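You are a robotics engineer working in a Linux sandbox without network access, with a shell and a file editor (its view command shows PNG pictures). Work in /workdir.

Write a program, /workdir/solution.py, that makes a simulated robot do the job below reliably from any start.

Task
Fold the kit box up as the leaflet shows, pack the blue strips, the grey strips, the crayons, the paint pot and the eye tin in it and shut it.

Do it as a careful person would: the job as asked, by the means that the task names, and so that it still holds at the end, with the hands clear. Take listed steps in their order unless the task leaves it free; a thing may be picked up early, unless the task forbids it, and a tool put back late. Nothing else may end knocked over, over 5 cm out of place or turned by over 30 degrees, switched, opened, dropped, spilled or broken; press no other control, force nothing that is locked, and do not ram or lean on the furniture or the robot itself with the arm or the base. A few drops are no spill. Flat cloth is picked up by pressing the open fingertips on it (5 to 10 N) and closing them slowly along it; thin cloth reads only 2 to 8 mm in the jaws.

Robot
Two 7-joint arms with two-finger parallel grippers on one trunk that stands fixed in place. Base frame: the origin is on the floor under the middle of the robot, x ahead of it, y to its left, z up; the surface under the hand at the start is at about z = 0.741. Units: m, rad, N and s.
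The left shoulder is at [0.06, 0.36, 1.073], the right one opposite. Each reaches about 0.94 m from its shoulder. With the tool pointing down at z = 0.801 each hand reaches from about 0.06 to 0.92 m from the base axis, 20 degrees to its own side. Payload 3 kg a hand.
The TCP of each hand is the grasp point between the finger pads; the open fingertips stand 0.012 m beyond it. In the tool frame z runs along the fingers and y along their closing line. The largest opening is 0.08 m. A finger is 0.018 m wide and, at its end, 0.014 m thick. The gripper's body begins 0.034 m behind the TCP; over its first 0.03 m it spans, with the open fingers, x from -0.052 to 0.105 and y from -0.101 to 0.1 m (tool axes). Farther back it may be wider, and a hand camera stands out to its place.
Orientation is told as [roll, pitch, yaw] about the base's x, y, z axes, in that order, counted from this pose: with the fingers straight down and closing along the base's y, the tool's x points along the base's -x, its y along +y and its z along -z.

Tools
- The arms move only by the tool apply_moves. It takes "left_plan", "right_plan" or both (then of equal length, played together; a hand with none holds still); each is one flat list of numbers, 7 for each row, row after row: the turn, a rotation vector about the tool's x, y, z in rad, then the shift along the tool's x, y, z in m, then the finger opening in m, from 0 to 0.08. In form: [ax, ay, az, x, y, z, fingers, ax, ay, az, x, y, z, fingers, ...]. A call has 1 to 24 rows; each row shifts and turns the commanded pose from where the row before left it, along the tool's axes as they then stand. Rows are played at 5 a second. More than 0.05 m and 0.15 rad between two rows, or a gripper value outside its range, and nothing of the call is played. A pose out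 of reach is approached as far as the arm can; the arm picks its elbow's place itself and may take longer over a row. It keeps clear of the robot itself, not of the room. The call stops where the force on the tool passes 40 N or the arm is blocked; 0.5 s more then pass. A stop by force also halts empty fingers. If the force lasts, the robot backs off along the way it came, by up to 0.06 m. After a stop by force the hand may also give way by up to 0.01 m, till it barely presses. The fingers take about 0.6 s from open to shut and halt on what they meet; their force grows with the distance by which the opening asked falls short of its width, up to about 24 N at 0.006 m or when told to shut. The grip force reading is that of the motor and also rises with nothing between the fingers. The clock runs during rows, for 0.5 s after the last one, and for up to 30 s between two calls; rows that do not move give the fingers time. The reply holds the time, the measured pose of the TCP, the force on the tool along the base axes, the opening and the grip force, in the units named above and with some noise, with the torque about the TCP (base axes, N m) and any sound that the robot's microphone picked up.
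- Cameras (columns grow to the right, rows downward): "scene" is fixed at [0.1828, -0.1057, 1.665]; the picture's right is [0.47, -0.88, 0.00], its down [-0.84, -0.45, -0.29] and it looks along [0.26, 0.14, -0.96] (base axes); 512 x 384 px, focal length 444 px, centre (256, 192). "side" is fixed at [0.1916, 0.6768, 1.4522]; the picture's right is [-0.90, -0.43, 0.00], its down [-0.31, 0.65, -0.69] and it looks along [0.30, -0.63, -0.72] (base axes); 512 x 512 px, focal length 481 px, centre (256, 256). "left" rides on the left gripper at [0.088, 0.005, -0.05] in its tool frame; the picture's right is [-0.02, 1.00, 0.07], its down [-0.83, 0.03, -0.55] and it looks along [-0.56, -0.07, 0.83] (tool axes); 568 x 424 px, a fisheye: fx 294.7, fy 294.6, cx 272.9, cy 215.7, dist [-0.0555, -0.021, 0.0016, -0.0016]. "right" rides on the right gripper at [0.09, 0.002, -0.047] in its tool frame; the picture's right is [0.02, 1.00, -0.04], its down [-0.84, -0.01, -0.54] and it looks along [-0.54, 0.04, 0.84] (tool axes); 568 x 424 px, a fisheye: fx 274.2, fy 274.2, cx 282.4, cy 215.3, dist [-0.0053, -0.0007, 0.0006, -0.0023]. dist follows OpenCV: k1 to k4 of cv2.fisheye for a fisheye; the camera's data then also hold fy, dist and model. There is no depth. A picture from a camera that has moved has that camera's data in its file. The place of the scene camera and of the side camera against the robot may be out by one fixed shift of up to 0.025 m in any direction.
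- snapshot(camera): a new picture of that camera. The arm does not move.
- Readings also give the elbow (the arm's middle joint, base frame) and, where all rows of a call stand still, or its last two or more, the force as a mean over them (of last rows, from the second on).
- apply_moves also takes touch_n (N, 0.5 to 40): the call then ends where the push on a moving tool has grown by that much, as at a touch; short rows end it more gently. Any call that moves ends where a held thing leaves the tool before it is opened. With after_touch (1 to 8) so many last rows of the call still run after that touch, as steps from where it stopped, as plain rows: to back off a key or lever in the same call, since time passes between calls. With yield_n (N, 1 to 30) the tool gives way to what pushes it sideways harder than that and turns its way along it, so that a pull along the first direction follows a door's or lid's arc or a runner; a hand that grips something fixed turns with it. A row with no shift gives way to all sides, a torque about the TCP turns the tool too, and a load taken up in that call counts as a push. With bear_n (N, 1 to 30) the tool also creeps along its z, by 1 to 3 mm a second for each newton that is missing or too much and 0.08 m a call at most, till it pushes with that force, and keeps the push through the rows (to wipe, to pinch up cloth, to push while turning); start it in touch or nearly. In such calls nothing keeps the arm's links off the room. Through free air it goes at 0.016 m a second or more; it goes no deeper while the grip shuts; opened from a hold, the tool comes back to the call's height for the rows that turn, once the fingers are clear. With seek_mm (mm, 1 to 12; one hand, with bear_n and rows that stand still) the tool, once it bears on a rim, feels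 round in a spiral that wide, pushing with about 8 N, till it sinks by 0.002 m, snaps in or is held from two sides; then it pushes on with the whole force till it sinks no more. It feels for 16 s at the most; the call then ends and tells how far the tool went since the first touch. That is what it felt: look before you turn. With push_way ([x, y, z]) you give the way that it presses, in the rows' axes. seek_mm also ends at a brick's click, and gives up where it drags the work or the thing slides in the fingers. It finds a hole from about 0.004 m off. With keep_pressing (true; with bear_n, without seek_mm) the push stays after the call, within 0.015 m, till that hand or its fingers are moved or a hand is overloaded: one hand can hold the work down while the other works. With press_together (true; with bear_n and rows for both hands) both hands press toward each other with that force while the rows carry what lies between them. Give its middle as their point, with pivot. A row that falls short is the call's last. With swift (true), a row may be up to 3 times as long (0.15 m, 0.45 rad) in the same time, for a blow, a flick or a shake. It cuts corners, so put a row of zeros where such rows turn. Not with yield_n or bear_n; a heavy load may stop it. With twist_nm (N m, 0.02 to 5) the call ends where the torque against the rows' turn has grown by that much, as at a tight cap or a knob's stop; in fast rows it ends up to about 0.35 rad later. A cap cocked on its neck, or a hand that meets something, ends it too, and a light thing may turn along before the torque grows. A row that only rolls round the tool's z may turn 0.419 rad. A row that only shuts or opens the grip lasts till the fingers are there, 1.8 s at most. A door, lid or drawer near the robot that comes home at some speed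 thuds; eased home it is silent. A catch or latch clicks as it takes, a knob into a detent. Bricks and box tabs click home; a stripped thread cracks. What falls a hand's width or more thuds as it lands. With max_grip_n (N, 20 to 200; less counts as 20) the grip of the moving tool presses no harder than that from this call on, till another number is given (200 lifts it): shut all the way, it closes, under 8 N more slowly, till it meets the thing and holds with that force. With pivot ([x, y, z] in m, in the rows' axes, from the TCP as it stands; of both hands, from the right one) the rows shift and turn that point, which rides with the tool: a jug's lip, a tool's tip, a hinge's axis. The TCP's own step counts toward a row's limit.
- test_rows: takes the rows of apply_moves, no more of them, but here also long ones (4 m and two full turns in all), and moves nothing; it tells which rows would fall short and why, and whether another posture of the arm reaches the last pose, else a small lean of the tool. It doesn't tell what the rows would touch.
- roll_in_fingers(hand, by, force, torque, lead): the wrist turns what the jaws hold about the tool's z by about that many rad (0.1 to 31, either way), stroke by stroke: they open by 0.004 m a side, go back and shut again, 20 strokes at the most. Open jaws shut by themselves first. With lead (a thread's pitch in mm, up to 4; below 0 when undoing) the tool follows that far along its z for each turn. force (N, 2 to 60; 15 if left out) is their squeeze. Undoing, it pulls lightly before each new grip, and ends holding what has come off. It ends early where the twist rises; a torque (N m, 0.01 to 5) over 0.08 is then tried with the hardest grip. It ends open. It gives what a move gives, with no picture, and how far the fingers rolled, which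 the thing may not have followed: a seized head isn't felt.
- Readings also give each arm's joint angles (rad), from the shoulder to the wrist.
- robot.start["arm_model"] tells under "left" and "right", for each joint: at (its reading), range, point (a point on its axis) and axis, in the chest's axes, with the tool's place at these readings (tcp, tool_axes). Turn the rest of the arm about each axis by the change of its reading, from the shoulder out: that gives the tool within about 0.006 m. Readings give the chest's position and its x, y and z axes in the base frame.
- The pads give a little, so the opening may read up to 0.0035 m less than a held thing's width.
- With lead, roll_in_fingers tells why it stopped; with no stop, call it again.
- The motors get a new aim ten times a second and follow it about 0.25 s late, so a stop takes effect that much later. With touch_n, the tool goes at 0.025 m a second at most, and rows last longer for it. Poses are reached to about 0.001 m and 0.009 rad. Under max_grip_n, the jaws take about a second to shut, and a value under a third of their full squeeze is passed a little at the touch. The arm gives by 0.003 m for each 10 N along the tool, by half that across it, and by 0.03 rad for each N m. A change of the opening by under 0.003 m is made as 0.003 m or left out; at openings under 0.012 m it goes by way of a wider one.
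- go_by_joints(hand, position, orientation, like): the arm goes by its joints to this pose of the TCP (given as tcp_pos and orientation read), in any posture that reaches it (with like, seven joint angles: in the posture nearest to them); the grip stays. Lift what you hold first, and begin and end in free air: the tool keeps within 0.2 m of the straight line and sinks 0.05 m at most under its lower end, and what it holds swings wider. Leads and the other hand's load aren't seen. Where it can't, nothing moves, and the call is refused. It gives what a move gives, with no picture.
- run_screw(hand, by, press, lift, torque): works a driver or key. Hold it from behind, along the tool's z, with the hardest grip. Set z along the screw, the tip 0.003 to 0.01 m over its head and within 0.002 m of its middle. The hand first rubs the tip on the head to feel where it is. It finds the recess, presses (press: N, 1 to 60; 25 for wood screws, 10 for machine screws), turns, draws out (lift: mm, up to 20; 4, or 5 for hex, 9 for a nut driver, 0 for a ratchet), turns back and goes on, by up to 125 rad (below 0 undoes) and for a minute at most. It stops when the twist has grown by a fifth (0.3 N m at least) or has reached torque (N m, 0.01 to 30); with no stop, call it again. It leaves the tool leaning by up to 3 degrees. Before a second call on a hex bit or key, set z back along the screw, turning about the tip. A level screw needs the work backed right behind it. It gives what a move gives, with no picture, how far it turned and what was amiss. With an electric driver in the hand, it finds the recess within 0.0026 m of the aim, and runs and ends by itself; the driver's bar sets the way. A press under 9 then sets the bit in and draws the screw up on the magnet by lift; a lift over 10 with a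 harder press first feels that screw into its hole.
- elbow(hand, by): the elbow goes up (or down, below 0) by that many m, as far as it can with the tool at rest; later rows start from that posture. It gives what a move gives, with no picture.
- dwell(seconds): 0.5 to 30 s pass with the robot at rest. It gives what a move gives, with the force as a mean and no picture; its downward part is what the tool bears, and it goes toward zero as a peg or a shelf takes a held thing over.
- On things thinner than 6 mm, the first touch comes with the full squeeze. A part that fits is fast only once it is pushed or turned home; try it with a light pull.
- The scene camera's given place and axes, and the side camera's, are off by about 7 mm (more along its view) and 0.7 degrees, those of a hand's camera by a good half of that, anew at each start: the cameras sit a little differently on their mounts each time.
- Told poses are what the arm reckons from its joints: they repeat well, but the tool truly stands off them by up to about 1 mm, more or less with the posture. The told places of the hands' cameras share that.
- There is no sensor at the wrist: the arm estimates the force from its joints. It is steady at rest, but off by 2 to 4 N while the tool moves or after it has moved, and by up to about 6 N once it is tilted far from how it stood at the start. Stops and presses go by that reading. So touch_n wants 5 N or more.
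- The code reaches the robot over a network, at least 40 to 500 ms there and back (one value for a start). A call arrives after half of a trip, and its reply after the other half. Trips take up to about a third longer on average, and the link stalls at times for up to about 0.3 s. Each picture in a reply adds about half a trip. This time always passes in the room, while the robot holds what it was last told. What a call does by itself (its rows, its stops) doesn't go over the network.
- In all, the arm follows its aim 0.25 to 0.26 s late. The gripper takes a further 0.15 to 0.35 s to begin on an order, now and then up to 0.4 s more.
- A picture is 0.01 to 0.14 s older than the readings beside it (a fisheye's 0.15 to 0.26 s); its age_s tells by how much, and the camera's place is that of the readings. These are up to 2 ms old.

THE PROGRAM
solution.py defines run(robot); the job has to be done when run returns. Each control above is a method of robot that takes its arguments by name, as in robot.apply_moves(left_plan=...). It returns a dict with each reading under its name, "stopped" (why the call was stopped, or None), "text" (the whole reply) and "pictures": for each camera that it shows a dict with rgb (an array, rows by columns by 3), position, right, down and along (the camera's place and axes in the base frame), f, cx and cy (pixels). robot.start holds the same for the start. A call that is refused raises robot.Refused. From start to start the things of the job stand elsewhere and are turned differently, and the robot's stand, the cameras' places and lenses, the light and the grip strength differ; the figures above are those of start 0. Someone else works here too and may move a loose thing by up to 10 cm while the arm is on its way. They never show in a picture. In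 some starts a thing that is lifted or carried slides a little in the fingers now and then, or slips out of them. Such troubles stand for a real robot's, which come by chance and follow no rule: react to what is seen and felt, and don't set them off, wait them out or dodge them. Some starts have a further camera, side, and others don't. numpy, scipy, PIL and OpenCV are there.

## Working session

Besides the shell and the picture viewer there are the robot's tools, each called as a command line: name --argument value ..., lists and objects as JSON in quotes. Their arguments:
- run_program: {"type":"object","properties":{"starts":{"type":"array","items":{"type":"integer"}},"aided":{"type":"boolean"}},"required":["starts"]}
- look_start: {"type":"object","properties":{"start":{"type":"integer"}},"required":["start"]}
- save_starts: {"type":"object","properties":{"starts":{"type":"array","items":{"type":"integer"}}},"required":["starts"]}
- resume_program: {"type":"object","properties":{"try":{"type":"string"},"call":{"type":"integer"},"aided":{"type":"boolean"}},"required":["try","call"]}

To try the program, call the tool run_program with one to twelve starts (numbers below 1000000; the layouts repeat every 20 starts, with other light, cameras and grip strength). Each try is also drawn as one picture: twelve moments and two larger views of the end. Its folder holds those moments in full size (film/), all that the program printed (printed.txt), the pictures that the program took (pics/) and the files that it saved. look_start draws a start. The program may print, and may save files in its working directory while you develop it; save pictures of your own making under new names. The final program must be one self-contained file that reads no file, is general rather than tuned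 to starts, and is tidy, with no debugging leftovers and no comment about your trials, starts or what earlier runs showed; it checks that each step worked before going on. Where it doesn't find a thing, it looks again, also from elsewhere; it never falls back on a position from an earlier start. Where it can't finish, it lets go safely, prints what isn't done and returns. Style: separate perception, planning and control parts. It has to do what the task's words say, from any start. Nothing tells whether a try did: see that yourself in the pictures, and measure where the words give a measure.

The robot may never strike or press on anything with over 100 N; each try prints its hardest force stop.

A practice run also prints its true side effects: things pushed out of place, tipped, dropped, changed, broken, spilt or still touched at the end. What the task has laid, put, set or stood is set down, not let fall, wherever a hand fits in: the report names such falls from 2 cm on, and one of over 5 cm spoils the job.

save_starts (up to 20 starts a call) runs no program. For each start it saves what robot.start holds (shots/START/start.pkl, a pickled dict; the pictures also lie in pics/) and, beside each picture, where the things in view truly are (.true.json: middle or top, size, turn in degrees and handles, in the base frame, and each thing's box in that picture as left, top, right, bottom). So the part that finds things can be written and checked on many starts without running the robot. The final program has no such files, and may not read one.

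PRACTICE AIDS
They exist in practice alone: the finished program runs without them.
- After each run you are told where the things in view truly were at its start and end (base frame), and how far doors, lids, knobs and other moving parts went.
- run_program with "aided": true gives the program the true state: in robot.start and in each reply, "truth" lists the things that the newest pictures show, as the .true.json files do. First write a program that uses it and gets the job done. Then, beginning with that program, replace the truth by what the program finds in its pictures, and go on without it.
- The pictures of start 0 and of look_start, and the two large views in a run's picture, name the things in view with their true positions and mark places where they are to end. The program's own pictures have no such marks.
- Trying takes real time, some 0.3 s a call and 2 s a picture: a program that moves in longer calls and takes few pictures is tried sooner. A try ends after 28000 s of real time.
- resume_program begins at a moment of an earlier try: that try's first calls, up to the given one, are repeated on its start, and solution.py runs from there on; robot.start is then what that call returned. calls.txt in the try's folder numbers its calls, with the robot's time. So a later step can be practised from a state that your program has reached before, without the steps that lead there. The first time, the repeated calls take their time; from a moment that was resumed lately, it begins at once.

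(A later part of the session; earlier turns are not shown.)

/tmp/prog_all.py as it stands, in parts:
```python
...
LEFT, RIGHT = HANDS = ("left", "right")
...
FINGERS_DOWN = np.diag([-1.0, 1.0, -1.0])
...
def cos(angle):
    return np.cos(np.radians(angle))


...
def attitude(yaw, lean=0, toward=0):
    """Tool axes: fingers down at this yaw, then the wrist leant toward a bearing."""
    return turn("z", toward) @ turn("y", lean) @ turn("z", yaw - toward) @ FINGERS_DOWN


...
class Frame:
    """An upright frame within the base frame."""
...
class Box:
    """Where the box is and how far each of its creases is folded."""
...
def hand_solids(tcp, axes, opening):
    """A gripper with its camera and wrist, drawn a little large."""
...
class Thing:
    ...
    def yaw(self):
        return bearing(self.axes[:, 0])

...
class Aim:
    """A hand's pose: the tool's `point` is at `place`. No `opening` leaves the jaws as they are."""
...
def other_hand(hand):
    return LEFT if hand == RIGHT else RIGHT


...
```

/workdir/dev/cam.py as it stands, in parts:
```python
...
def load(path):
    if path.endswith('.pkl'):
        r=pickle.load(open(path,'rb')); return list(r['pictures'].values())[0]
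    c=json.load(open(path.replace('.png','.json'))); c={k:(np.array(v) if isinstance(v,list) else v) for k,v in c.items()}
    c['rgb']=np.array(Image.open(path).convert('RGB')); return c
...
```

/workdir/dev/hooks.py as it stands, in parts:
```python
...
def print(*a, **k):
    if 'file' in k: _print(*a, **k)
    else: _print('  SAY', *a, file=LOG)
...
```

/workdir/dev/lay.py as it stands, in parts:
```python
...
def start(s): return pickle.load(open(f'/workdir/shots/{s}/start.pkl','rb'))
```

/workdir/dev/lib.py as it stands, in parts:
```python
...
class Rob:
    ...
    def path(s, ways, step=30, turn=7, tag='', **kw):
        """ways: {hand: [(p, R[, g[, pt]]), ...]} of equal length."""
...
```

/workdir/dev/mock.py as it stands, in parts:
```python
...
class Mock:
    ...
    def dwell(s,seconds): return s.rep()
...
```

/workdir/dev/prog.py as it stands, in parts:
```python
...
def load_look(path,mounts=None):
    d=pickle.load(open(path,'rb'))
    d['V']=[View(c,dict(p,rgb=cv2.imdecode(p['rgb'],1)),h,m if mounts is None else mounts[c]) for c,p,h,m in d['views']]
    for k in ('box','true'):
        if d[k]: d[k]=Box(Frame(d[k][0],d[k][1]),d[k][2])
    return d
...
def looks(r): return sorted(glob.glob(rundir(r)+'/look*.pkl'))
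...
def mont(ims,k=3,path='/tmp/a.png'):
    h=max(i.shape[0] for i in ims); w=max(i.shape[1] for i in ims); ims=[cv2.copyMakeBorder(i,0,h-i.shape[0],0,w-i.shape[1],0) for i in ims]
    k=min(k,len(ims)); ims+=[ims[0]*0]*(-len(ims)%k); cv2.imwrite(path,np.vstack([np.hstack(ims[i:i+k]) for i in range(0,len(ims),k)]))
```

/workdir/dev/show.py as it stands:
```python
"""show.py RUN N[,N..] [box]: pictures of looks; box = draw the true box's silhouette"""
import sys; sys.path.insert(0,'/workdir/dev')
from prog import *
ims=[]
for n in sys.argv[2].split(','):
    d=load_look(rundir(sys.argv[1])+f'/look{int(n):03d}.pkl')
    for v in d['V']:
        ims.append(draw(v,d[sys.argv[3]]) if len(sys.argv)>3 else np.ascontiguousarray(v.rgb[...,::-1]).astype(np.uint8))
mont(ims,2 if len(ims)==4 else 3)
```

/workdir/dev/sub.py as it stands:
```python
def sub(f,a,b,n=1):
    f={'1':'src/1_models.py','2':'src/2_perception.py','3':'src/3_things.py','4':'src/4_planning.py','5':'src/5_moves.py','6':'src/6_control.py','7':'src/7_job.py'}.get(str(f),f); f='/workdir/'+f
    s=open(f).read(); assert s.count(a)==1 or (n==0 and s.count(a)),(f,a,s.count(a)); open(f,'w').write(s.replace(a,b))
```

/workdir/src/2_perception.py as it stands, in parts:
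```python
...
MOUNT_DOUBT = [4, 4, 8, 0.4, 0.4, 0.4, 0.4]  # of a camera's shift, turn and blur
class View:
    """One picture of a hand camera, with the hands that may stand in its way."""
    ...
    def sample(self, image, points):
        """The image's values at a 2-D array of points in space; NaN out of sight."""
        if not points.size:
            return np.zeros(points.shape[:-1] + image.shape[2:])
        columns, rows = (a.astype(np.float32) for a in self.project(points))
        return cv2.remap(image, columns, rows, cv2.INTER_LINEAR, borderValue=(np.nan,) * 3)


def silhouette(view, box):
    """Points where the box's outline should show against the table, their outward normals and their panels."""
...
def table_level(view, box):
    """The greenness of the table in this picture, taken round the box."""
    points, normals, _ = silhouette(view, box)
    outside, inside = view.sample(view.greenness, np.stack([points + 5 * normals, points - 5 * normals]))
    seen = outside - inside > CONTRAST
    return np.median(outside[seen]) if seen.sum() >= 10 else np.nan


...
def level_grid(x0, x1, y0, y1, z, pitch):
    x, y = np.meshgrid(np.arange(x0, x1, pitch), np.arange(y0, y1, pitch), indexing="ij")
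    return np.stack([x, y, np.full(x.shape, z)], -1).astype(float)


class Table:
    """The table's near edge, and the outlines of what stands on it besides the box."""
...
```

```bash
cd /workdir && python3 - <<'E'
import sys; sys.path.insert(0,'dev')
from sub import sub
sub(5,'''to drag a blank that lies at this yaw."""
    return {LEFT: Aim((np.clip(1.5 * yaw, 0, 50), 205, 0), attitude(-yaw), 30),
            RIGHT: Aim((0, -85, 0), attitude(-yaw), 30)}''','''to drag a blank that lies at this yaw, with all fingertips off its creases."""
    return {LEFT: Aim((np.clip(yaw, 0, 32), 200, 0), attitude(-yaw), 20),
            RIGHT: Aim((0, 29 * cos(yaw) - 100, 0), attitude(-yaw), 44)}''')
E
./mk
```

```text
(no output)
```

run_program --starts '[3,13]' --aided true

```text
start 3: the program ran to its end; ended at 718 s after 292 calls; force stops 0; side effects: none; picture: runs/059_start3/film.png
truly, at the start (base frame, m): kit box middle [0.448, 0.242, 0.751], turned 37.0 degrees; blue strips middle [0.544, -0.056, 0.766], turned 117.0 degrees; kit box inside top [0.447, 0.243, 0.752], turned 37.0 degrees; grey strips middle [0.585, -0.016, 0.766], turned 112.0 degrees; crayons middle [0.421, -0.088, 0.766], turned 119.0 degrees; paint pot middle [0.469, -0.025, 0.774], turned 151.0 degrees; eye tin middle [0.508, -0.127, 0.769], turned 130.0 degrees; packing board middle [0.514, -0.073, 0.753], turned -69.0 degrees; kit box right side middle [0.533, 0.304, 0.751], turned to -0.0 degrees (shut 90.0, open 0.0); kit box right front ear middle [0.593, 0.222, 0.751], turned to -0.0 degrees (shut 90.0, open 0.0); kit box front wall middle [0.508, 0.161, 0.751], turned to -0.0 degrees (shut 90.0, open 0.0); kit box right back ear middle [0.473, 0.384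, 0.751], turned to 0.0 degrees (shut 90.0, open 0.0); kit box back wall middle [0.388, 0.322, 0.751], turned to -0.0 degrees (shut 90.0, open 0.0); kit box wall top middle [0.524, 0.139, 0.751], turned to -0.0 degrees (shut 90.0, open 0.0); box leaflet middle [0.765, 0.255, 0.882], turned -92.0 degrees; kit box inner wall middle [0.54, 0.118, 0.751], turned to 0.0 degrees (shut 90.0, open 0.0)
truly, at the end (base frame, m): kit box middle [0.443, 0.209, 0.751], turned 0.0 degrees; blue strips middle [0.544, -0.056, 0.766], turned 117.0 degrees; kit box inside top [0.443, 0.211, 0.752], turned 0.0 degrees; grey strips middle [0.585, -0.016, 0.766], turned 112.0 degrees; crayons middle [0.421, -0.088, 0.766], turned 119.0 degrees; paint pot middle [0.469, -0.025, 0.774], turned 151.0 degrees; eye tin middle [0.508, -0.127, 0.769], turned 130.0 degrees; kit box left front ear middle [0.387, 0.136, 0.778], turned to 87.9 degrees (shut 90.0, open 0.0); kit box lid flap middle [0.445, 0.495, 0.751], turned to 0.7 degrees (shut 90.0, open 0.0); kit box right front ear middle [0.497, 0.135, 0.777], turned to 87.4 degrees (shut 90.0, open 0.0); kit box lid middle [0.444, 0.405, 0.751], turned to 0.0 degrees (shut 90.0, open 0.0); kit box front wall middle [0.442, 0.109, 0.751], turned to 0.0 degrees (shut 90.0, open 0.0); kit box left side middle [0.358, 0.21, 0.774], turned to 83.1 degrees (shut 90.0, open 0.0); kit box right side middle [0.527, 0.209, 0.774], turned to 83.5 degrees (shut 90.0, open 0.0); kit box right lid wing middle [0.539, 0.407, 0.751], turned to 0.1 degrees (shut 90.0, open 0.0); kit box wall top middle [0.442, 0.082, 0.751], turned to -0.0 degrees (shut 90.0, open 0.0)
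truly, parts that move: kit box right side turns from 90 (shut) to 0 (open) degrees: -0 at the start, -0 to 145.2 on the way, 83.5 at the end; kit box right front ear turns from 90 (shut) to 0 (open) degrees: -0 at the start, -11.8 to 162.8 on the way, 87.4 at the end; kit box front wall turns from 90 (shut) to 0 (open) degrees: -0 at the start, -0 to 0.8 on the way, 0 at the end; kit box right back ear turns from 90 (shut) to 0 (open) degrees: 0 at the start, -25.6 to 165 on the way, 92.9 at the end; kit box back wall turns from 90 (shut) to 0 (open) degrees: -0 at the start, -0.4 to -0 on the way, -0 at the end; kit box wall top turns from 90 (shut) to 0 (open) degrees: -0 at the start, -0.1 to 0.1 on the way, -0 at the end; kit box inner wall turns from 90 (shut) to 0 (open) degrees: 0 at the start, 0 to 0.1 on the way, 0 at the end; kit box left side turns from 90 (shut) to 0 (open) degrees: 0 at the start, 0 to 145.4 on the way, 83.1 at the end
FAILED fold the ears in could not fold the ears in

start 13: the program ran to its end; ended at 902 s after 351 calls; force stops 1, the hardest at 40 N; side effects: none; picture: runs/059_start13/film.png
truly, at the start (base frame, m): kit box middle [0.513, 0.2, 0.746], turned 25.0 degrees; blue strips middle [0.601, -0.058, 0.763], turned 82.0 degrees; kit box inside top [0.512, 0.202, 0.748], turned 25.0 degrees; grey strips middle [0.552, -0.088, 0.763], turned 80.0 degrees; crayons middle [0.415, -0.123, 0.762], turned 84.0 degrees; paint pot middle [0.489, -0.033, 0.769], turned 51.0 degrees; eye tin middle [0.495, -0.118, 0.763], turned 66.0 degrees; kit box right side middle [0.608, 0.245, 0.746], turned to 0.0 degrees (shut 90.0, open 0.0); box leaflet middle [0.763, 0.244, 0.878], turned -80.0 degrees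; kit box right back ear middle [0.566, 0.335, 0.746], turned to 0.0 degrees (shut 90.0, open 0.0); kit box back wall middle [0.47, 0.291, 0.746], turned to -0.0 degrees (shut 90.0, open 0.0); kit box right front ear middle [0.651, 0.152, 0.746], turned to -0.0 degrees (shut 90.0, open 0.0); kit box front wall middle [0.555, 0.109, 0.746], turned to -0.0 degrees (shut 90.0, open 0.0); kit box left side middle [0.418, 0.156, 0.746], turned to 0.0 degrees (shut 90.0, open 0.0); kit box wall top middle [0.567, 0.085, 0.746], turned to -0.0 degrees (shut 90.0, open 0.0); kit box right lid wing middle [0.515, 0.42, 0.746], turned to 0.0 degrees (shut 90.0, open 0.0)
truly, at the end (base frame, m): kit box middle [0.477, 0.212, 0.747], turned 7.0 degrees; blue strips middle [0.601, -0.058, 0.763], turned 82.0 degrees; kit box inside top [0.476, 0.214, 0.748], turned 7.0 degrees; grey strips middle [0.552, -0.088, 0.763], turned 80.0 degrees; crayons middle [0.415, -0.123, 0.762], turned 84.0 degrees; paint pot middle [0.489, -0.033, 0.769], turned 51.0 degrees; eye tin middle [0.495, -0.118, 0.763], turned 66.0 degrees; kit box left front ear middle [0.43, 0.132, 0.774], turned to 87.6 degrees (shut 90.0, open 0.0); kit box lid flap middle [0.443, 0.496, 0.747], turned to 0.3 degrees (shut 90.0, open 0.0); kit box right front ear middle [0.54, 0.146, 0.773], turned to 89.8 degrees (shut 90.0, open 0.0); kit box lid middle [0.454, 0.406, 0.746], turned to 0.0 degrees (shut 90.0, open 0.0); kit box left side middle [0.393, 0.202, 0.77], turned to 82.8 degrees (shut 90.0, open 0.0); kit box front wall middle [0.488, 0.112, 0.747], turned to 0.0 degrees (shut 90.0, open 0.0); kit box right side middle [0.56, 0.222, 0.77], turned to 83.0 degrees (shut 90.0, open 0.0); kit box right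 lid wing middle [0.547, 0.42, 0.747], turned to 0.1 degrees (shut 90.0, open 0.0); kit box wall top middle [0.492, 0.086, 0.747], turned to -0.1 degrees (shut 90.0, open 0.0)
truly, parts that move: kit box right side turns from 90 (shut) to 0 (open) degrees: 0 at the start, 0 to 144 on the way, 83 at the end; kit box right back ear turns from 90 (shut) to 0 (open) degrees: 0 at the start, -22.2 to 163.3 on the way, 97.3 at the end; kit box back wall turns from 90 (shut) to 0 (open) degrees: -0 at the start, -0.7 to -0 on the way, -0 at the end; kit box right front ear turns from 90 (shut) to 0 (open) degrees: -0 at the start, -9.7 to 165.9 on the way, 89.8 at the end; kit box front wall turns from 90 (shut) to 0 (open) degrees: -0 at the start, -0 to 0.5 on the way, 0 at the end; kit box left side turns from 90 (shut) to 0 (open) degrees: 0 at the start, 0 to 144.4 on the way, 82.8 at the end; kit box wall top turns from 90 (shut) to 0 (open) degrees: -0 at the start, -0.1 to -0 on the way, -0.1 at the end; kit box right lid wing turns from 90 (shut) to 0 (open) degrees: 0 at the start, 0 to 0.1 on the way, 0.1 at the end
FAILED fold the ears in could not fold the ears in
```

```bash
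cd /workdir; ./lg -2 "SAY|FAILED|== |Error|REFUSED|GOAL|STOP" | cut -c1-200
```

```text
059_start13
== 0 find the blank call 0 t=0.0
== 1 bring the blank within reach call 29 t=74.3
  GOAL [470.  210.  745.3] 4 edge 200 0.0
== 2 fold the sides up call 39 t=102.7
#72 ease_off<release | l[64.8,23.1,3.5] F[1,0,1] g80.0 | STOP the force on the tool passed its limit at 40 N
  SAY fold the sides up: something is in the hand's way
  SAY fold the sides up: something is in the hand's way
== 3 fold the ears in call 151 t=401.7
FAILED could not fold the ears in
== end 351 901.1 {'fs': 83, 'fbe': 97, 'ffe': 90, 'ns': 83, 'nbe': 96, 'nfe': 88}
059_start3
== 0 find the blank call 0 t=0.0
== 1 bring the blank within reach call 28 t=60.8
  GOAL [440.  205.  750.3] -2 edge 281 -0.1
== 2 fold the sides up call 59 t=139.9
== 3 fold the ears in call 126 t=324.0
FAILED could not fold the ears in
== end 292 717.3 {'fs': 84, 'ffe': 87, 'fbe': 93, 'ns': 83, 'nfe': 88, 'nbe': 96}
```

```bash
cd /workdir && ./lg 059_start13 | sed -n '/== 2/,/== 3/p' | grep -vE "swing|take_places|land \||hold<" | cut -c1-150 | sed -n '24,80p'; ls runs/059_start3/look*|tr '\n' ' ' | sed 's/runs.059_start3.look//g'; ./lg 059_start3 "ns=.*~" | cut -c1-140
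```

```text
#79 press<hold | r[-56.4,-23.4,2.8] F[-5,-8,28] g79.7
  FIT#82 [475.8 207.8 745.3] y5.9 n269 0.85 err[-0.8  0.3 -0.8] 0.1 
  FIT#82 [475.8 207.7 745.3] y5.9 n272 0.86 err[-0.8  0.3 -0.8] 0.1 
#83 find_rim<lift_flap | l[148.1,61.7,40.0] F[0,-1,2] g0.0
#84 lower<find_rim | l[148.8,61.9,32.7] F[1,1,-1] g0.0 | touch
  SAY fold the sides up: something is in the hand's way
#85 ease_off<release | r[-60.4,-23.4,12.8] F[-1,-2,0] g80.0 | box[-1, 0, 0] y0
#86 ease_off<back_off | l[149.2,61.9,33.7] F[3,0,-1] g6.0
#87 ease_off<back_off | l[148.3,62.0,123.7] F[1,0,0] g6.0
#88 ease_off<back_off | r[-59.9,-22.8,13.6] F[-2,1,0] g80.0
#89 ease_off<back_off | r[-60.0,-23.2,103.8] F[-1,-1,0] g80.0
  FIT#95 [474.6 207.  745.3] y5.8 n483 0.82 err[0.5 1.  0.2] 0.2 
  FIT#95 [475.6 207.1 745.3] y6.0 n472 0.81 err[-0.5  1.   0.2] 0.0 fs=-1~0.5(0)
#102 press<hold | r[-58.0,-23.1,2.9] F[-5,-7,28] g80.0
  FIT#105 [476.4 208.1 745.3] y5.9 n202 0.65 err[-1.4  0.1 -0.8] 0.1 
  FIT#105 [476.4 207.9 745.3] y5.9 n203 0.65 err[-1.4  0.2 -0.8] 0.1 
#106 find_rim<lift_flap | l[148.8,62.7,39.2] F[1,0,-1] g0.0
#107 lower<find_rim | l[149.2,63.1,15.5] F[2,1,0] g0.0 | touch
  SAY fold the sides up: something is in the hand's way
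#108 ease_off<release | r[-59.7,-24.5,13.6] F[0,0,1] g80.0
#109 ease_off<back_off | l[148.4,62.0,13.8] F[1,1,0] g6.0
#110 ease_off<back_off | l[147.9,61.4,103.7] F[2,2,-2] g6.0
#111 ease_off<back_off | r[-59.6,-24.5,13.7] F[-1,0,1] g80.0
#112 ease_off<back_off | r[-58.9,-24.9,103.5] F[0,1,-1] g80.0
  FIT#118 [476.1 207.5 745.3] y6.0 n464 0.79 err[-1.1  0.6  0.2] 0.0 
  FIT#118 [475.6 207.4 745.3] y5.9 n490 0.84 err[-0.6  0.6  0.2] 0.1 fs=0~0.4(0)
#125 press<hold | r[-58.1,-23.2,2.9] F[-4,-7,28] g80.0 | box[1, 2, -1] y0
  FIT#128 [476.3 208.7 745.3] y5.8 n273 0.87 err[-0.2  0.3 -0.8] 0.2 
  FIT#128 [476.3 208.6 745.3] y5.8 n273 0.87 err[-0.2  0.4 -0.8] 0.2 
#129 find_rim<lift_flap | l[148.2,61.9,40.4] F[2,1,-1] g0.0
#130 lower<find_rim | l[148.3,62.3,8.6] F[0,1,2] g0.0
#131 find_rim<lift_flap | l[149.1,62.9,0.9] F[0,2,-1] g0.0
#132 touch<find_rim | l[141.5,62.5,0.9] F[6,1,0] g0.0 | touch
#133 shift<find_rim | l[142.4,62.9,0.4] F[1,1,1] g0.0
#134 touch<find_rim | l[142.2,62.6,0.6] F[2,2,0] g0.0 | touch
#135 press<lift_flap | l[132.7,64.3,26.1] F[7,2,-4] g0.0 | fs=34 | box[-1, 1, 0] y0
#136 lift_flap<fold_flap | l[148.2,61.0,4.6] F[0,0,1] g0.0 | fs=12
#137 lift_flap<fold_flap | l[145.6,62.3,2.0] F[2,0,0] g0.0
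#138 touch<lift_flap | l[139.7,62.5,1.8] F[4,2,0] g0.0 | touch
#139 press<lift_flap | l[130.2,63.5,20.6] F[6,2,-4] g0.0 | fs=38
#140 fold_flap | l[86.3,62.4,34.0] F[6,3,-2] g0.0 | fs=102
#141 fold_flap | l[63.0,62.1,21.1] F[11,2,6] g0.0 | fbe=-13 fs=142
#142 wait<fold_flap | fbe=-22 fs=144
#143 fold_flap | l[107.9,61.8,80.6] F[3,1,-2] g0.0 | fbe=-10 fs=86
#144 step_back<fold_flap | l[63.6,171.8,125.1] F[1,-1,-1] g80.0
#145 ease_off<release | r[-52.0,-27.5,11.7] F[-2,0,-1] g80.0
  FIT#151 [476.3 209.9 745.3] y6.6 n410 0.71 err[-1.2  0.2  0.2] 0.4 
  FIT#151 [476.2 209.9 745.3] y6.5 n422 0.73 err[-1.2  0.3  0.2] 0.5 fs=86~0.4(86)
== 3 fold the ears in call 151 t=401.7
006.pkl 018.pkl 023.pkl 028.pkl 039.pkl 049.pkl 059.pkl 065.pkl 075.pkl 103.pkl 126.pkl 132.pkl 142.pkl 159.pkl 176.pkl 193.pkl 206.pkl 216.pkl 233.pkl 246.pkl 256.pkl 269.pkl 279.pkl 292.pkl 059_start3
```

```bash
cd /workdir && cat > /tmp/t1.py <<'E'
import sys; sys.path.insert(0,'dev')
from prog import *
for l in looks('059_start13'):
    d=pickle.load(open(l,'rb')); t=d['things'].get('box leaflet'); print(d['n'],t and (t['centre'],t['yaw']),end='; ')
print(t)
E
python3 /tmp/t1.py; grep -E "^(84|107|85) " runs/059_start13/calls.txt | cut -c1-400; python3 dev/show.py 059_start13 082,105,351 box
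```

```text
6 ([0.763, 0.244, 0.878], -80.0); 19 ([0.763, 0.244, 0.878], -80.0); 24 ([0.763, 0.244, 0.878], -80.0); 29 ([0.763, 0.244, 0.878], -80.0); 39 ([0.763, 0.244, 0.878], -80.0); 45 ([0.763, 0.244, 0.878], -80.0); 55 ([0.763, 0.244, 0.878], -80.0); 82 ([0.763, 0.244, 0.878], -80.0); 95 ([0.776, 0.244, 0.878], -81.0); 105 ([0.776, 0.244, 0.878], -81.0); 118 ([0.785, 0.244, 0.878], -82.0); 128 ([0.785, 0.244, 0.878], -82.0); 151 ([0.785, 0.244, 0.878], -82.0); 157 ([0.785, 0.244, 0.878], -82.0); 167 ([0.785, 0.244, 0.878], -82.0); 184 ([0.785, 0.244, 0.878], -82.0); 201 ([0.785, 0.244, 0.878], -82.0); 218 ([0.785, 0.244, 0.878], -82.0); 231 ([0.785, 0.244, 0.878], -82.0); 241 ([0.785, 0.244, 0.878], -82.0); 258 ([0.785, 0.244, 0.878], -82.0); 271 ([0.785, 0.244, 0.878], -82.0); 281 ([0.785, 0.244, 0.878], -82.0); 298 ([0.785, 0.244, 0.878], -82.0); 311 ([0.785, 0.244, 0.878], -82.0); 321 ([0.785, 0.244, 0.878], -82.0); 338 ([0.785, 0.244, 0.878], -82.0); 351 ([0.785, 0.244, 0.878], -82.0); {'name': 'box leaflet', 'centre': [0.785, 0.244, 0.878], 'size': [0.42, 0.193, 0.265], 'yaw': -82.0, 'tilt': 0, 'foot_top_z': [0.745, 1.01]}
84 227.3 s apply_moves
85 228.7 s apply_moves
107 280.9 s apply_moves
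```

View /tmp/a.png

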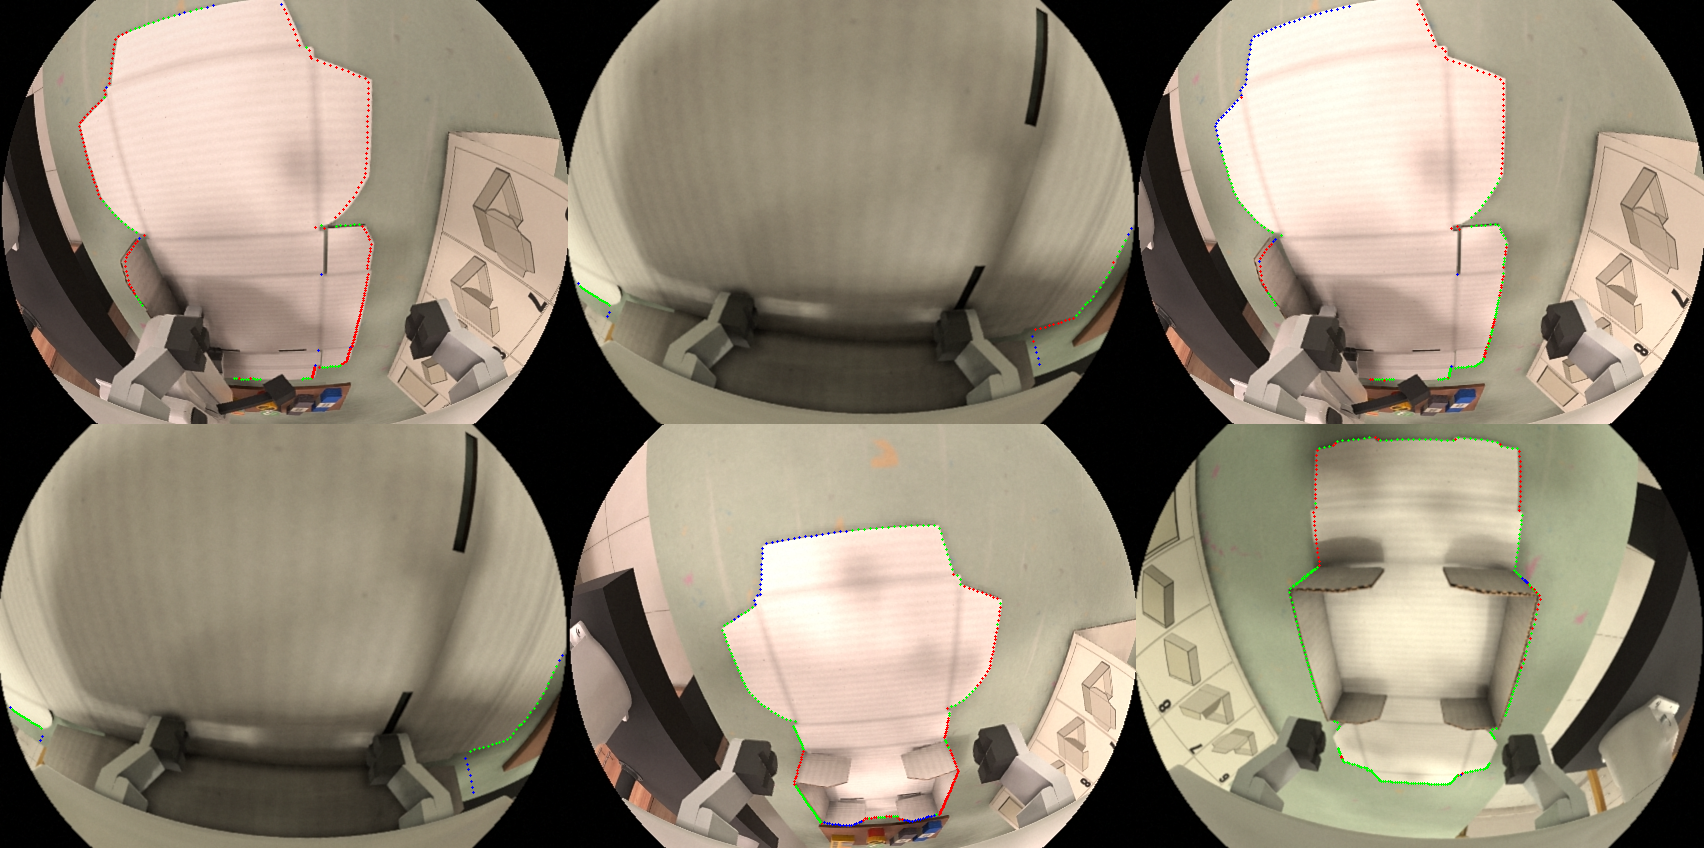

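```bash
cd /workdir && cat > /tmp/t1.py <<'E'
import sys; sys.path.insert(0,'dev')
from prog import *
ims=[]
for r in ('059_start13','058_start1','058_start4'):
    L=[load_look(l) for l in looks(r)[:5]]; m={v.camera:v.mount for v in L[4]['V']}; box=L[0]['true']; box=Box(box.frame)
    V=load_look(looks(r)[0],m)['V']; T=Table(V,box)
    grid=level_grid(200,800,-400,640,box.frame.origin[2],2)
    for v in V:
        im=np.nan_to_num(v.sample(v.rgb,grid))[...,::-1].astype(np.uint8).copy()
        for p in T.obstacles: cv2.circle(im,(int((p[1]+400)/2),int((p[0]-200)/2)),1,(0,0,255),-1)
        ims.append(im[::-1,::-1])
    v=V[0]; g=v.sample(cv2.blur(v.greenness,(3,3)),grid)-table_level(v,box)
    ims.append(cv2.applyColorMap(np.clip(128+np.nan_to_num(g,nan=1)*1000,0,255).astype(np.uint8),cv2.COLORMAP_JET)[::-1,::-1])
mont(ims)
E
python3 /tmp/t1.py
```

```text
(no output)
```

View /tmp/a.png

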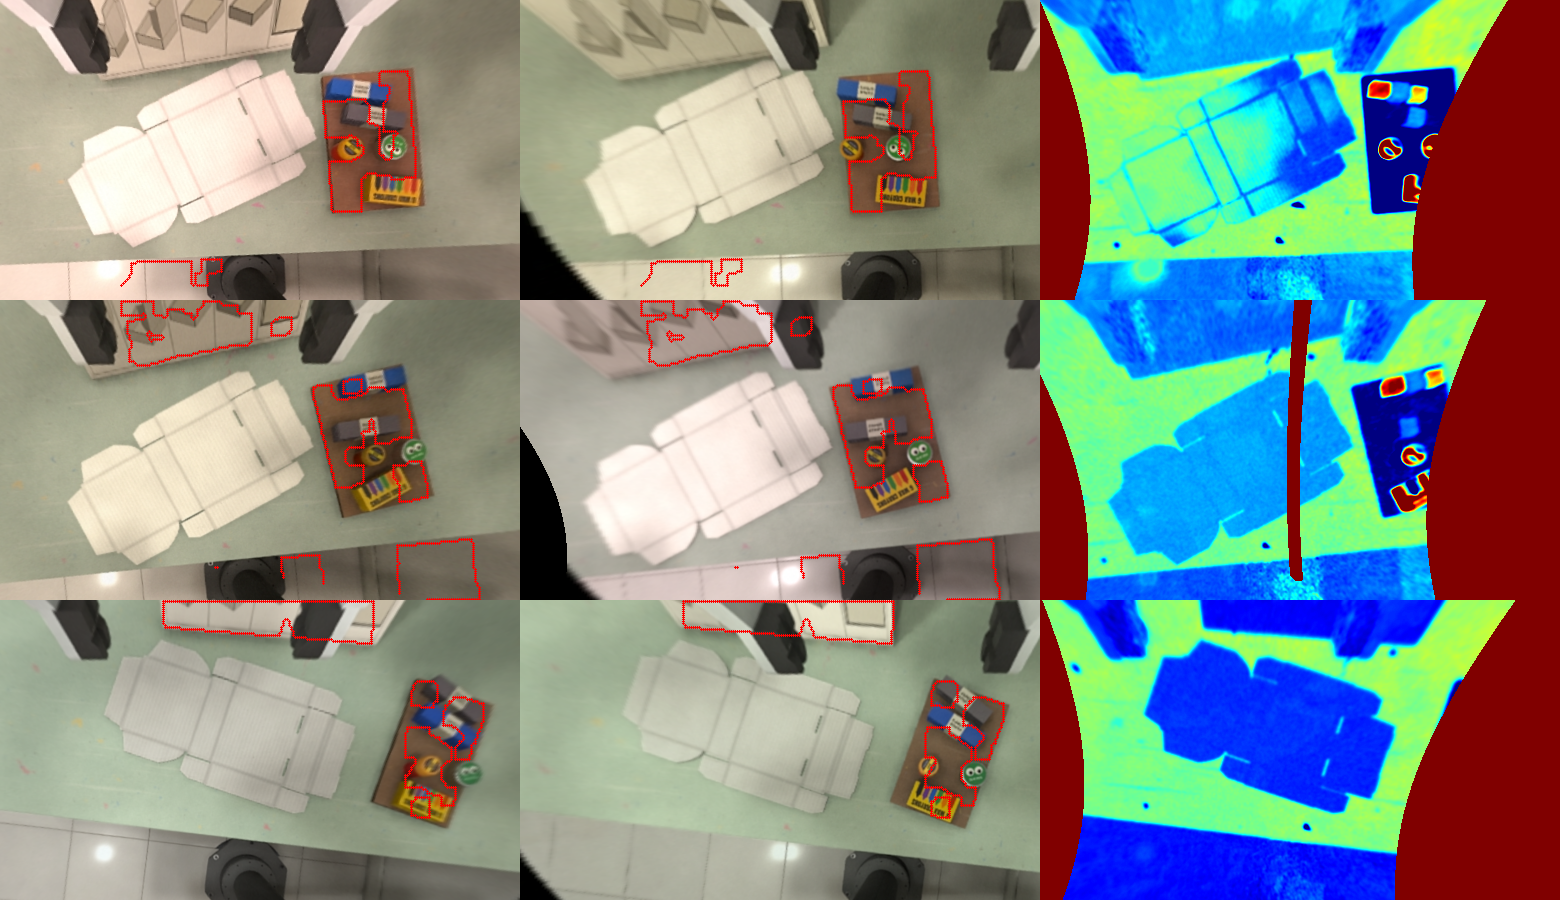

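save_starts --starts '[20,21,22,23,24,25,26,27,28,29,30,31,32,33,34,35,36,37,38,39]'

```text
shots/20: start.pkl, pics/000_scene.true.json, pics/000_right.true.json, pics/000_left.true.json, pics/000_side.true.json
shots/21: start.pkl, pics/000_scene.true.json, pics/000_right.true.json, pics/000_left.true.json, pics/000_side.true.json
shots/22: start.pkl, pics/000_scene.true.json, pics/000_right.true.json, pics/000_left.true.json, pics/000_side.true.json
shots/23: start.pkl, pics/000_scene.true.json, pics/000_right.true.json, pics/000_left.true.json, pics/000_side.true.json
shots/24: start.pkl, pics/000_scene.true.json, pics/000_right.true.json, pics/000_left.true.json, pics/000_side.true.json
shots/25: start.pkl, pics/000_scene.true.json, pics/000_right.true.json, pics/000_left.true.json, pics/000_side.true.json
shots/26: start.pkl, pics/000_scene.true.json, pics/000_right.true.json, pics/000_left.true.json, pics/000_side.true.json
shots/27: start.pkl, pics/000_scene.true.json, pics/000_right.true.json, pics/000_left.true.json, pics/000_side.true.json
shots/28: start.pkl, pics/000_scene.true.json, pics/000_right.true.json, pics/000_left.true.json, pics/000_side.true.json
shots/29: start.pkl, pics/000_scene.true.json, pics/000_right.true.json, pics/000_left.true.json, pics/000_side.true.json
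shots/30: start.pkl, pics/000_scene.true.json, pics/000_right.true.json, pics/000_left.true.json, pics/000_side.true.json
shots/31: start.pkl, pics/000_scene.true.json, pics/000_right.true.json, pics/000_left.true.json, pics/000_side.true.json
shots/32: start.pkl, pics/000_scene.true.json, pics/000_right.true.json, pics/000_left.true.json, pics/000_side.true.json
shots/33: start.pkl, pics/000_scene.true.json, pics/000_right.true.json, pics/000_left.true.json, pics/000_side.true.json
shots/34: start.pkl, pics/000_scene.true.json, pics/000_right.true.json, pics/000_left.true.json, pics/000_side.true.json
shots/35: start.pkl, pics/000_scene.true.json, pics/000_right.true.json, pics/000_left.true.json, pics/000_side.true.json
shots/36: start.pkl, pics/000_scene.true.json, pics/000_right.true.json, pics/000_left.true.json, pics/000_side.true.json
shots/37: start.pkl, pics/000_scene.true.json, pics/000_right.true.json, pics/000_left.true.json, pics/000_side.true.json
shots/38: start.pkl, pics/000_scene.true.json, pics/000_right.true.json, pics/000_left.true.json, pics/000_side.true.json
shots/39: start.pkl, pics/000_scene.true.json, pics/000_right.true.json, pics/000_left.true.json, pics/000_side.true.json
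```

```bash
cd /workdir && cat dev/lay.py | head -20; cat >> dev/prog.py <<'E'
def shot(s):
    import json
    S=pickle.load(open(f'/workdir/shots/{s}/start.pkl','rb')); T={}
    for f in glob.glob(f'/workdir/shots/{s}/pics/*.true.json'):
        j=json.load(open(f))
        for t in (j if isinstance(j,list) else j['things']): T[t['name']]=t
    t=T['kit box']; box=Box(Frame(np.array(t['centre'])*1000-(0,0,1.5),t['yaw']))
    so={h:hand_solids(1000*np.array(S[h+'_tcp_pos']),Rotation.from_euler('xyz',S[h+'_orientation']).as_matrix()@FINGERS_DOWN,80) for h in HANDS}
    return [View(h,S['pictures'][h],so[h][:-2]+so[other_hand(h)],np.zeros(len(MOUNT_DOUBT))) for h in HANDS],box,T
E
cat > /tmp/t1.py <<'E'
import sys; sys.path.insert(0,'dev')
from prog import *
for s in range(40):
    V,box,T=shot(s); o=f'{s:2d}'
    for v in V:
        P,N,_=silhouette(v,box)
        if len(P)<10: o+=' |      --      '; continue
        a,b=v.sample(v.greenness,np.stack([P+9*N,P-9*N])); c=v.sample(v.rgb,np.stack([P+9*N,P-9*N])).max(2)
        ok=c[1]<245
        o+=f' | {1000*np.nanmedian((a-b)[ok]):3.0f} t{np.nanmax(c[0]):3.0f} c{100*(~ok).mean():2.0f}%'
    print(o,end='\n' if s%3==2 else '    ')
E
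python3 /tmp/t1.py 2>&1 | grep -v Warn
```

```text
import json,glob,pickle,numpy as np
def truth(s):
    T={}
    for f in glob.glob(f'/workdir/shots/{s}/pics/*.true.json'):
        d=json.load(open(f)); d=d if isinstance(d,list) else d.get('things',d)
        for t in d: T[t['name']]=t
    return T
def start(s): return pickle.load(open(f'/workdir/shots/{s}/start.pkl','rb'))
  return np.nanmean(a, axis, out=out, keepdims=keepdims)
 0 | 120 t202 c 0% | 112 t255 c 0%     1 |  55 t223 c 0% |  48 t167 c 0%     2 | 109 t239 c 3% |  89 t231 c 0%
 3 |  79 t192 c 0% |  81 t206 c 0%     4 |  84 t221 c 0% |  76 t178 c 0%     5 |  71 t185 c 0% |  51 t210 c 0%
 6 | 108 t184 c 0% | 100 t215 c 1%     7 | 117 t231 c 0% | 103 t216 c 0%     8 |  70 t227 c 4% |  71 t242 c42%
 9 |  97 t216 c 0% |  85 t199 c 0%    10 |  71 t227 c 0% |  79 t255 c43%    11 |  49 t252 c50% |  67 t234 c 0%
12 |  47 t194 c 0% |  14 t224 c 1%    13 |  87 t254 c55% |  73 t234 c12%    14 |  96 t204 c 0% |  67 t219 c 0%
15 |  71 t221 c 0% |  65 t239 c 1%    16 |  88 t183 c 0% | 113 t172 c 0%    17 |  82 t169 c 0% |  79 t219 c 0%
18 |  81 t173 c 0% |  82 t186 c 0%    19 | 117 t168 c 0% | 120 t163 c 0%    20 | 102 t234 c32% | 108 t201 c 0%
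21 |  65 t180 c 0% |  70 t187 c 0%    22 |  64 t175 c 0% |  78 t207 c 3%    23 |  60 t255 c97% |  48 t215 c 2%
24 |  88 t230 c 0% |  74 t252 c17%    25 | 120 t202 c 0% |  65 t235 c 0%    26 | 106 t245 c66% | 105 t213 c 5%
27 |  91 t231 c33% |  84 t213 c 4%    28 |  55 t218 c 1% |  53 t152 c 0%    29 | nan t255 c100% |  63 t210 c 0%
30 |  57 t205 c 0% |  51 t235 c 0%    31 |  49 t190 c 0% |  46 t206 c 1%    32 |  98 t175 c 0% |  94 t208 c 1%
33 |  61 t190 c 0% |  48 t183 c 0%    34 |  91 t253 c73% |  80 t229 c 0%    35 |  47 t225 c 0% |  40 t198 c 0%
36 |  63 t191 c 0% |  60 t210 c15%    37 |  88 t216 c 3% |  39 t144 c 0%    38 |  76 t237 c 0% |  82 t182 c 0%
39 |  59 t206 c 1% |  67 t178 c 0%    
```

```bash
cd /workdir && cat > /tmp/t1.py <<'E'
import sys; sys.path.insert(0,'dev')
from prog import *
ims=[];gs=[]
for s,c in ((12,1),(23,0),(29,0),(35,1)):
    V,box,T=shot(s); v=V[c]; ims.append(v.rgb[...,::-1].astype(np.uint8))
    gs.append(cv2.applyColorMap(np.clip(128+np.nan_to_num(v.greenness-np.nanpercentile(v.greenness,75),nan=1)*1000,0,255).astype(np.uint8),cv2.COLORMAP_JET))
mont([cv2.resize(i,None,fx=.75,fy=.75) for i in ims+gs],4)
E
python3 /tmp/t1.py
```

```text
(no output)
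```

View /tmp/a.png

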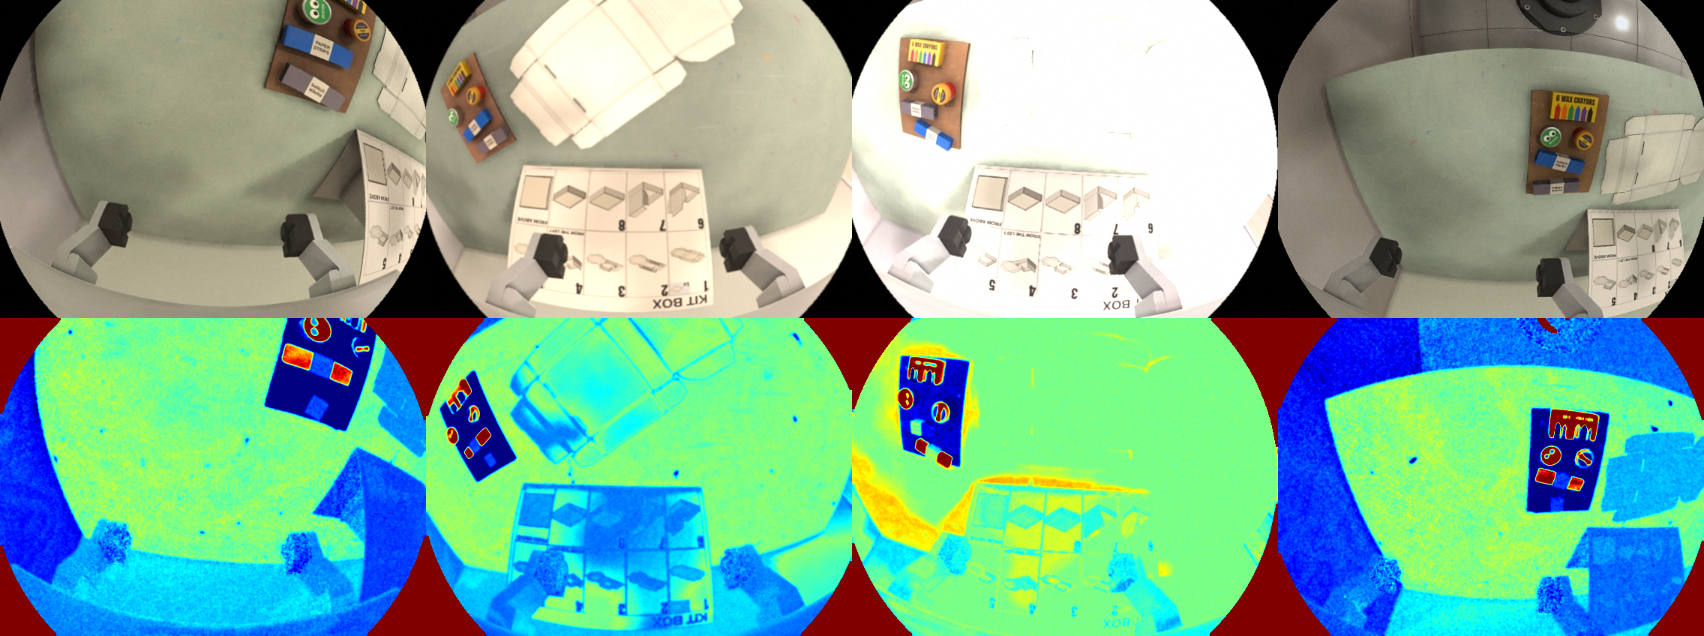

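```bash
cd /workdir && cat > /tmp/t1.py <<'E'
import sys; sys.path.insert(0,'dev')
from prog import *
for r in ('059_start13','059_start3','058_start1','058_start4','052','055'):
    o={'left':[],'right':[]}
    for l in looks(r):
        for v in load_look(l)['V']:
            m=v.rgb.max(2); lit=m>22; o[v.camera].append(f'{np.median(m[lit]):.0f}/{100*(m[lit]>250).mean():.0f}')
    print(r); [print('  ',k,*x) for k,x in o.items()]
print([k for k in v.picture if k!='rgb'])
for s in range(40):
    S=pickle.load(open(f'shots/{s}/start.pkl','rb')); print(s,*[f"{np.median(p['rgb'].max(2)):.0f}" for c,p in sorted(S['pictures'].items())],end=' | ')
E
python3 /tmp/t1.py; cat > solution.py <<'E'
import numpy as np
def run(robot):
    for k in range(8):
        print([int(np.median(robot.snapshot(camera=c)["pictures"][c]["rgb"].max(2))) for c in ("left","right")],end=' ')
        if k>2: robot.dwell(seconds=1)
E
```

```text
059_start13
   left 190/20 208/18 203/16 184/11 179/8 192/14 195/1 173/4 177/4 190/24 175/3 163/0 185/8 183/7 174/7 155/2 145/3 148/4 187/9 180/12 162/3 174/2 177/10 138/0 190/11 188/16 151/1 195/14
   right 129/0 155/0 144/0 151/0 158/1 180/2 147/0 144/0 164/0 147/0 164/0 142/0 165/0 154/0 120/0 157/1 129/0 137/0 161/0 115/0 148/0 162/0 116/0 145/0 147/0 117/0 156/1 169/1
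059_start3
   left 160/0 162/0 163/2 165/0 158/0 161/0 171/3 181/0 168/0 158/0 169/0 153/0 172/0 124/0 130/0 116/0 156/0 165/0 131/0 176/0 125/0 156/0 143/0 167/0
   right 114/0 150/0 147/0 138/0 153/0 151/0 147/0 141/0 128/0 108/0 144/0 140/0 107/0 132/0 116/0 126/0 156/0 90/0 140/0 143/0 131/0 151/0 139/0 149/0
058_start1
   left 162/0 175/0 171/0 156/0 152/0 149/0
   right 140/4 149/0 132/0 152/0 153/0 153/0
058_start4
   left 173/0 188/1 181/0 188/0 167/0 190/1
   right 148/0 168/0 151/0 143/0 161/0 161/0
052
   left 131/5 135/7 142/10 136/7 128/4 123/3 147/0 156/3 113/0 160/1 144/0 154/1 148/0 154/0 131/2
   right 116/0 114/0 114/0 107/0 114/0 108/0 116/0 133/0 125/0 151/1 116/0 161/5 122/1 110/0 124/0
055
   left 158/2 154/0 158/1 152/0
   right 116/0 120/0 102/0 69/0 98/0 130/0 110/0 102/0 96/0 91/0 114/0 124/0 109/0 107/0 94/0 91/0 126/0 145/0 109/0 111/0 99/0 77/0 102/0 139/0 131/0 95/1 129/0 91/1 133/0 96/1 142/0 99/2 128/0
['position', 'right', 'down', 'along', 'f', 'cx', 'cy', 'fy', 'dist', 'model', 'age_s']
0 163 145 141 158 | 1 162 132 142 153 | 2 215 160 164 179 | 3 153 139 180 152 | 4 193 133 145 154 | 5 132 119 139 142 | 6 155 128 132 139 | 7 143 111 114 150 | 8 156 134 125 186 | 9 158 120 136 144 | 10 145 141 143 150 | 11 185 121 117 158 | 12 155 151 161 145 | 13 195 141 148 166 | 14 174 145 127 154 | 15 168 150 156 158 | 16 152 146 154 158 | 17 125 140 115 169 | 18 143 116 127 151 | 19 155 132 132 156 | 20 176 109 140 149 | 21 151 156 110 153 | 22 169 152 154 147 | 23 205 122 135 147 | 24 168 136 129 148 | 25 158 127 103 150 | 26 184 124 138 144 | 27 194 152 148 178 | 28 162 127 124 148 | 29 255 159 156 175 | 30 188 153 184 177 | 31 174 122 137 180 | 32 153 147 135 154 | 33 160 136 136 161 | 34 171 127 136 142 | 35 177 137 151 145 | 36 142 153 155 171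 | 37 151 109 128 131 | 38 192 134 174 171 | 39 162 123 133 137 | 
```

run_program --starts '[29]' --aided true

```text
start 29: the program ran to its end; ended at 12 s after 21 calls; force stops 0; side effects: none; picture: runs/061_start29/film.png
truly, at the start (base frame, m): kit box middle [0.469, 0.206, 0.736], turned 2.0 degrees; blue strips middle [0.585, -0.093, 0.753], turned -117.0 degrees; kit box inside top [0.469, 0.208, 0.738], turned 2.0 degrees; grey strips middle [0.522, -0.122, 0.753], turned 80.0 degrees; crayons middle [0.401, -0.08, 0.752], turned 76.0 degrees; paint pot middle [0.485, -0.036, 0.761], turned 158.0 degrees; eye tin middle [0.454, -0.134, 0.755], turned -14.0 degrees; kit box right side middle [0.574, 0.21, 0.736], turned to 0.0 degrees (shut 90.0, open 0.0); kit box front wall middle [0.473, 0.106, 0.736], turned to -0.0 degrees (shut 90.0, open 0.0); kit box wall top middle [0.474, 0.079, 0.736], turned to -0.0 degrees (shut 90.0, open 0.0); kit box right front ear middle [0.578, 0.108, 0.736], turned to -0.0 degrees (shut 90.0, open 0.0); kit box back wall middle [0.465, 0.306, 0.736], turned to -0.0 degrees (shut 90.0, open 0.0); kit box left side middle [0.364, 0.202, 0.736], turned to 0.0 degrees (shut 90.0, open 0.0); kit box inner wall middle [0.475, 0.052, 0.736], turned to 0.0 degrees (shut 90.0, open 0.0); kit box right back ear middle [0.57, 0.309, 0.736], turned to 0.0 degrees (shut 90.0, open 0.0); box leaflet middle [0.75, 0.218, 0.868], turned -87.0 degrees
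truly, at the end (base frame, m): kit box middle [0.469, 0.206, 0.736], turned 2.0 degrees; blue strips middle [0.585, -0.093, 0.753], turned -117.0 degrees; kit box inside top [0.469, 0.208, 0.738], turned 2.0 degrees; grey strips middle [0.522, -0.122, 0.753], turned 80.0 degrees; crayons middle [0.401, -0.08, 0.752], turned 76.0 degrees; paint pot middle [0.485, -0.036, 0.761], turned 158.0 degrees; eye tin middle [0.454, -0.134, 0.755], turned -14.0 degrees; kit box right side middle [0.574, 0.21, 0.736], turned to 0.0 degrees (shut 90.0, open 0.0); kit box front wall middle [0.473, 0.106, 0.736], turned to -0.0 degrees (shut 90.0, open 0.0); kit box wall top middle [0.474, 0.079, 0.736], turned to -0.0 degrees (shut 90.0, open 0.0); kit box right front ear middle [0.578, 0.108, 0.736], turned to -0.0 degrees (shut 90.0, open 0.0); kit box back wall middle [0.465, 0.306, 0.736], turned to -0.0 degrees (shut 90.0, open 0.0); kit box left side middle [0.364, 0.202, 0.736], turned to 0.0 degrees (shut 90.0, open 0.0); kit box inner wall middle [0.475, 0.052, 0.736], turned to 0.0 degrees (shut 90.0, open 0.0); kit box right back ear middle [0.57, 0.309, 0.736], turned to 0.0 degrees (shut 90.0, open 0.0); box leaflet middle [0.75, 0.218, 0.868], turned -87.0 degrees
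truly, parts that move: kit box right side turns from 90 (shut) to 0 (open) degrees: 0 at the start, 0 to 0 on the way, 0 at the end; kit box front wall turns from 90 (shut) to 0 (open) degrees: -0 at the start, -0 to -0 on the way, -0 at the end; kit box wall top turns from 90 (shut) to 0 (open) degrees: -0 at the start, -0 to -0 on the way, -0 at the end; kit box right front ear turns from 90 (shut) to 0 (open) degrees: -0 at the start, -0 to -0 on the way, -0 at the end; kit box back wall turns from 90 (shut) to 0 (open) degrees: -0 at the start, -0 to -0 on the way, -0 at the end; kit box left side turns from 90 (shut) to 0 (open) degrees: 0 at the start, 0 to 0 on the way, 0 at the end; kit box inner wall turns from 90 (shut) to 0 (open) degrees: 0 at the start, 0 to 0 on the way, 0 at the end; kit box right back ear turns from 90 (shut) to 0 (open) degrees: 0 at the start, 0 to 0 on the way, 0 at the end
[255, 145] [255, 167] [255, 147] [255, 156] [255, 151] [255, 154] [255, 157] [255, 154]
```

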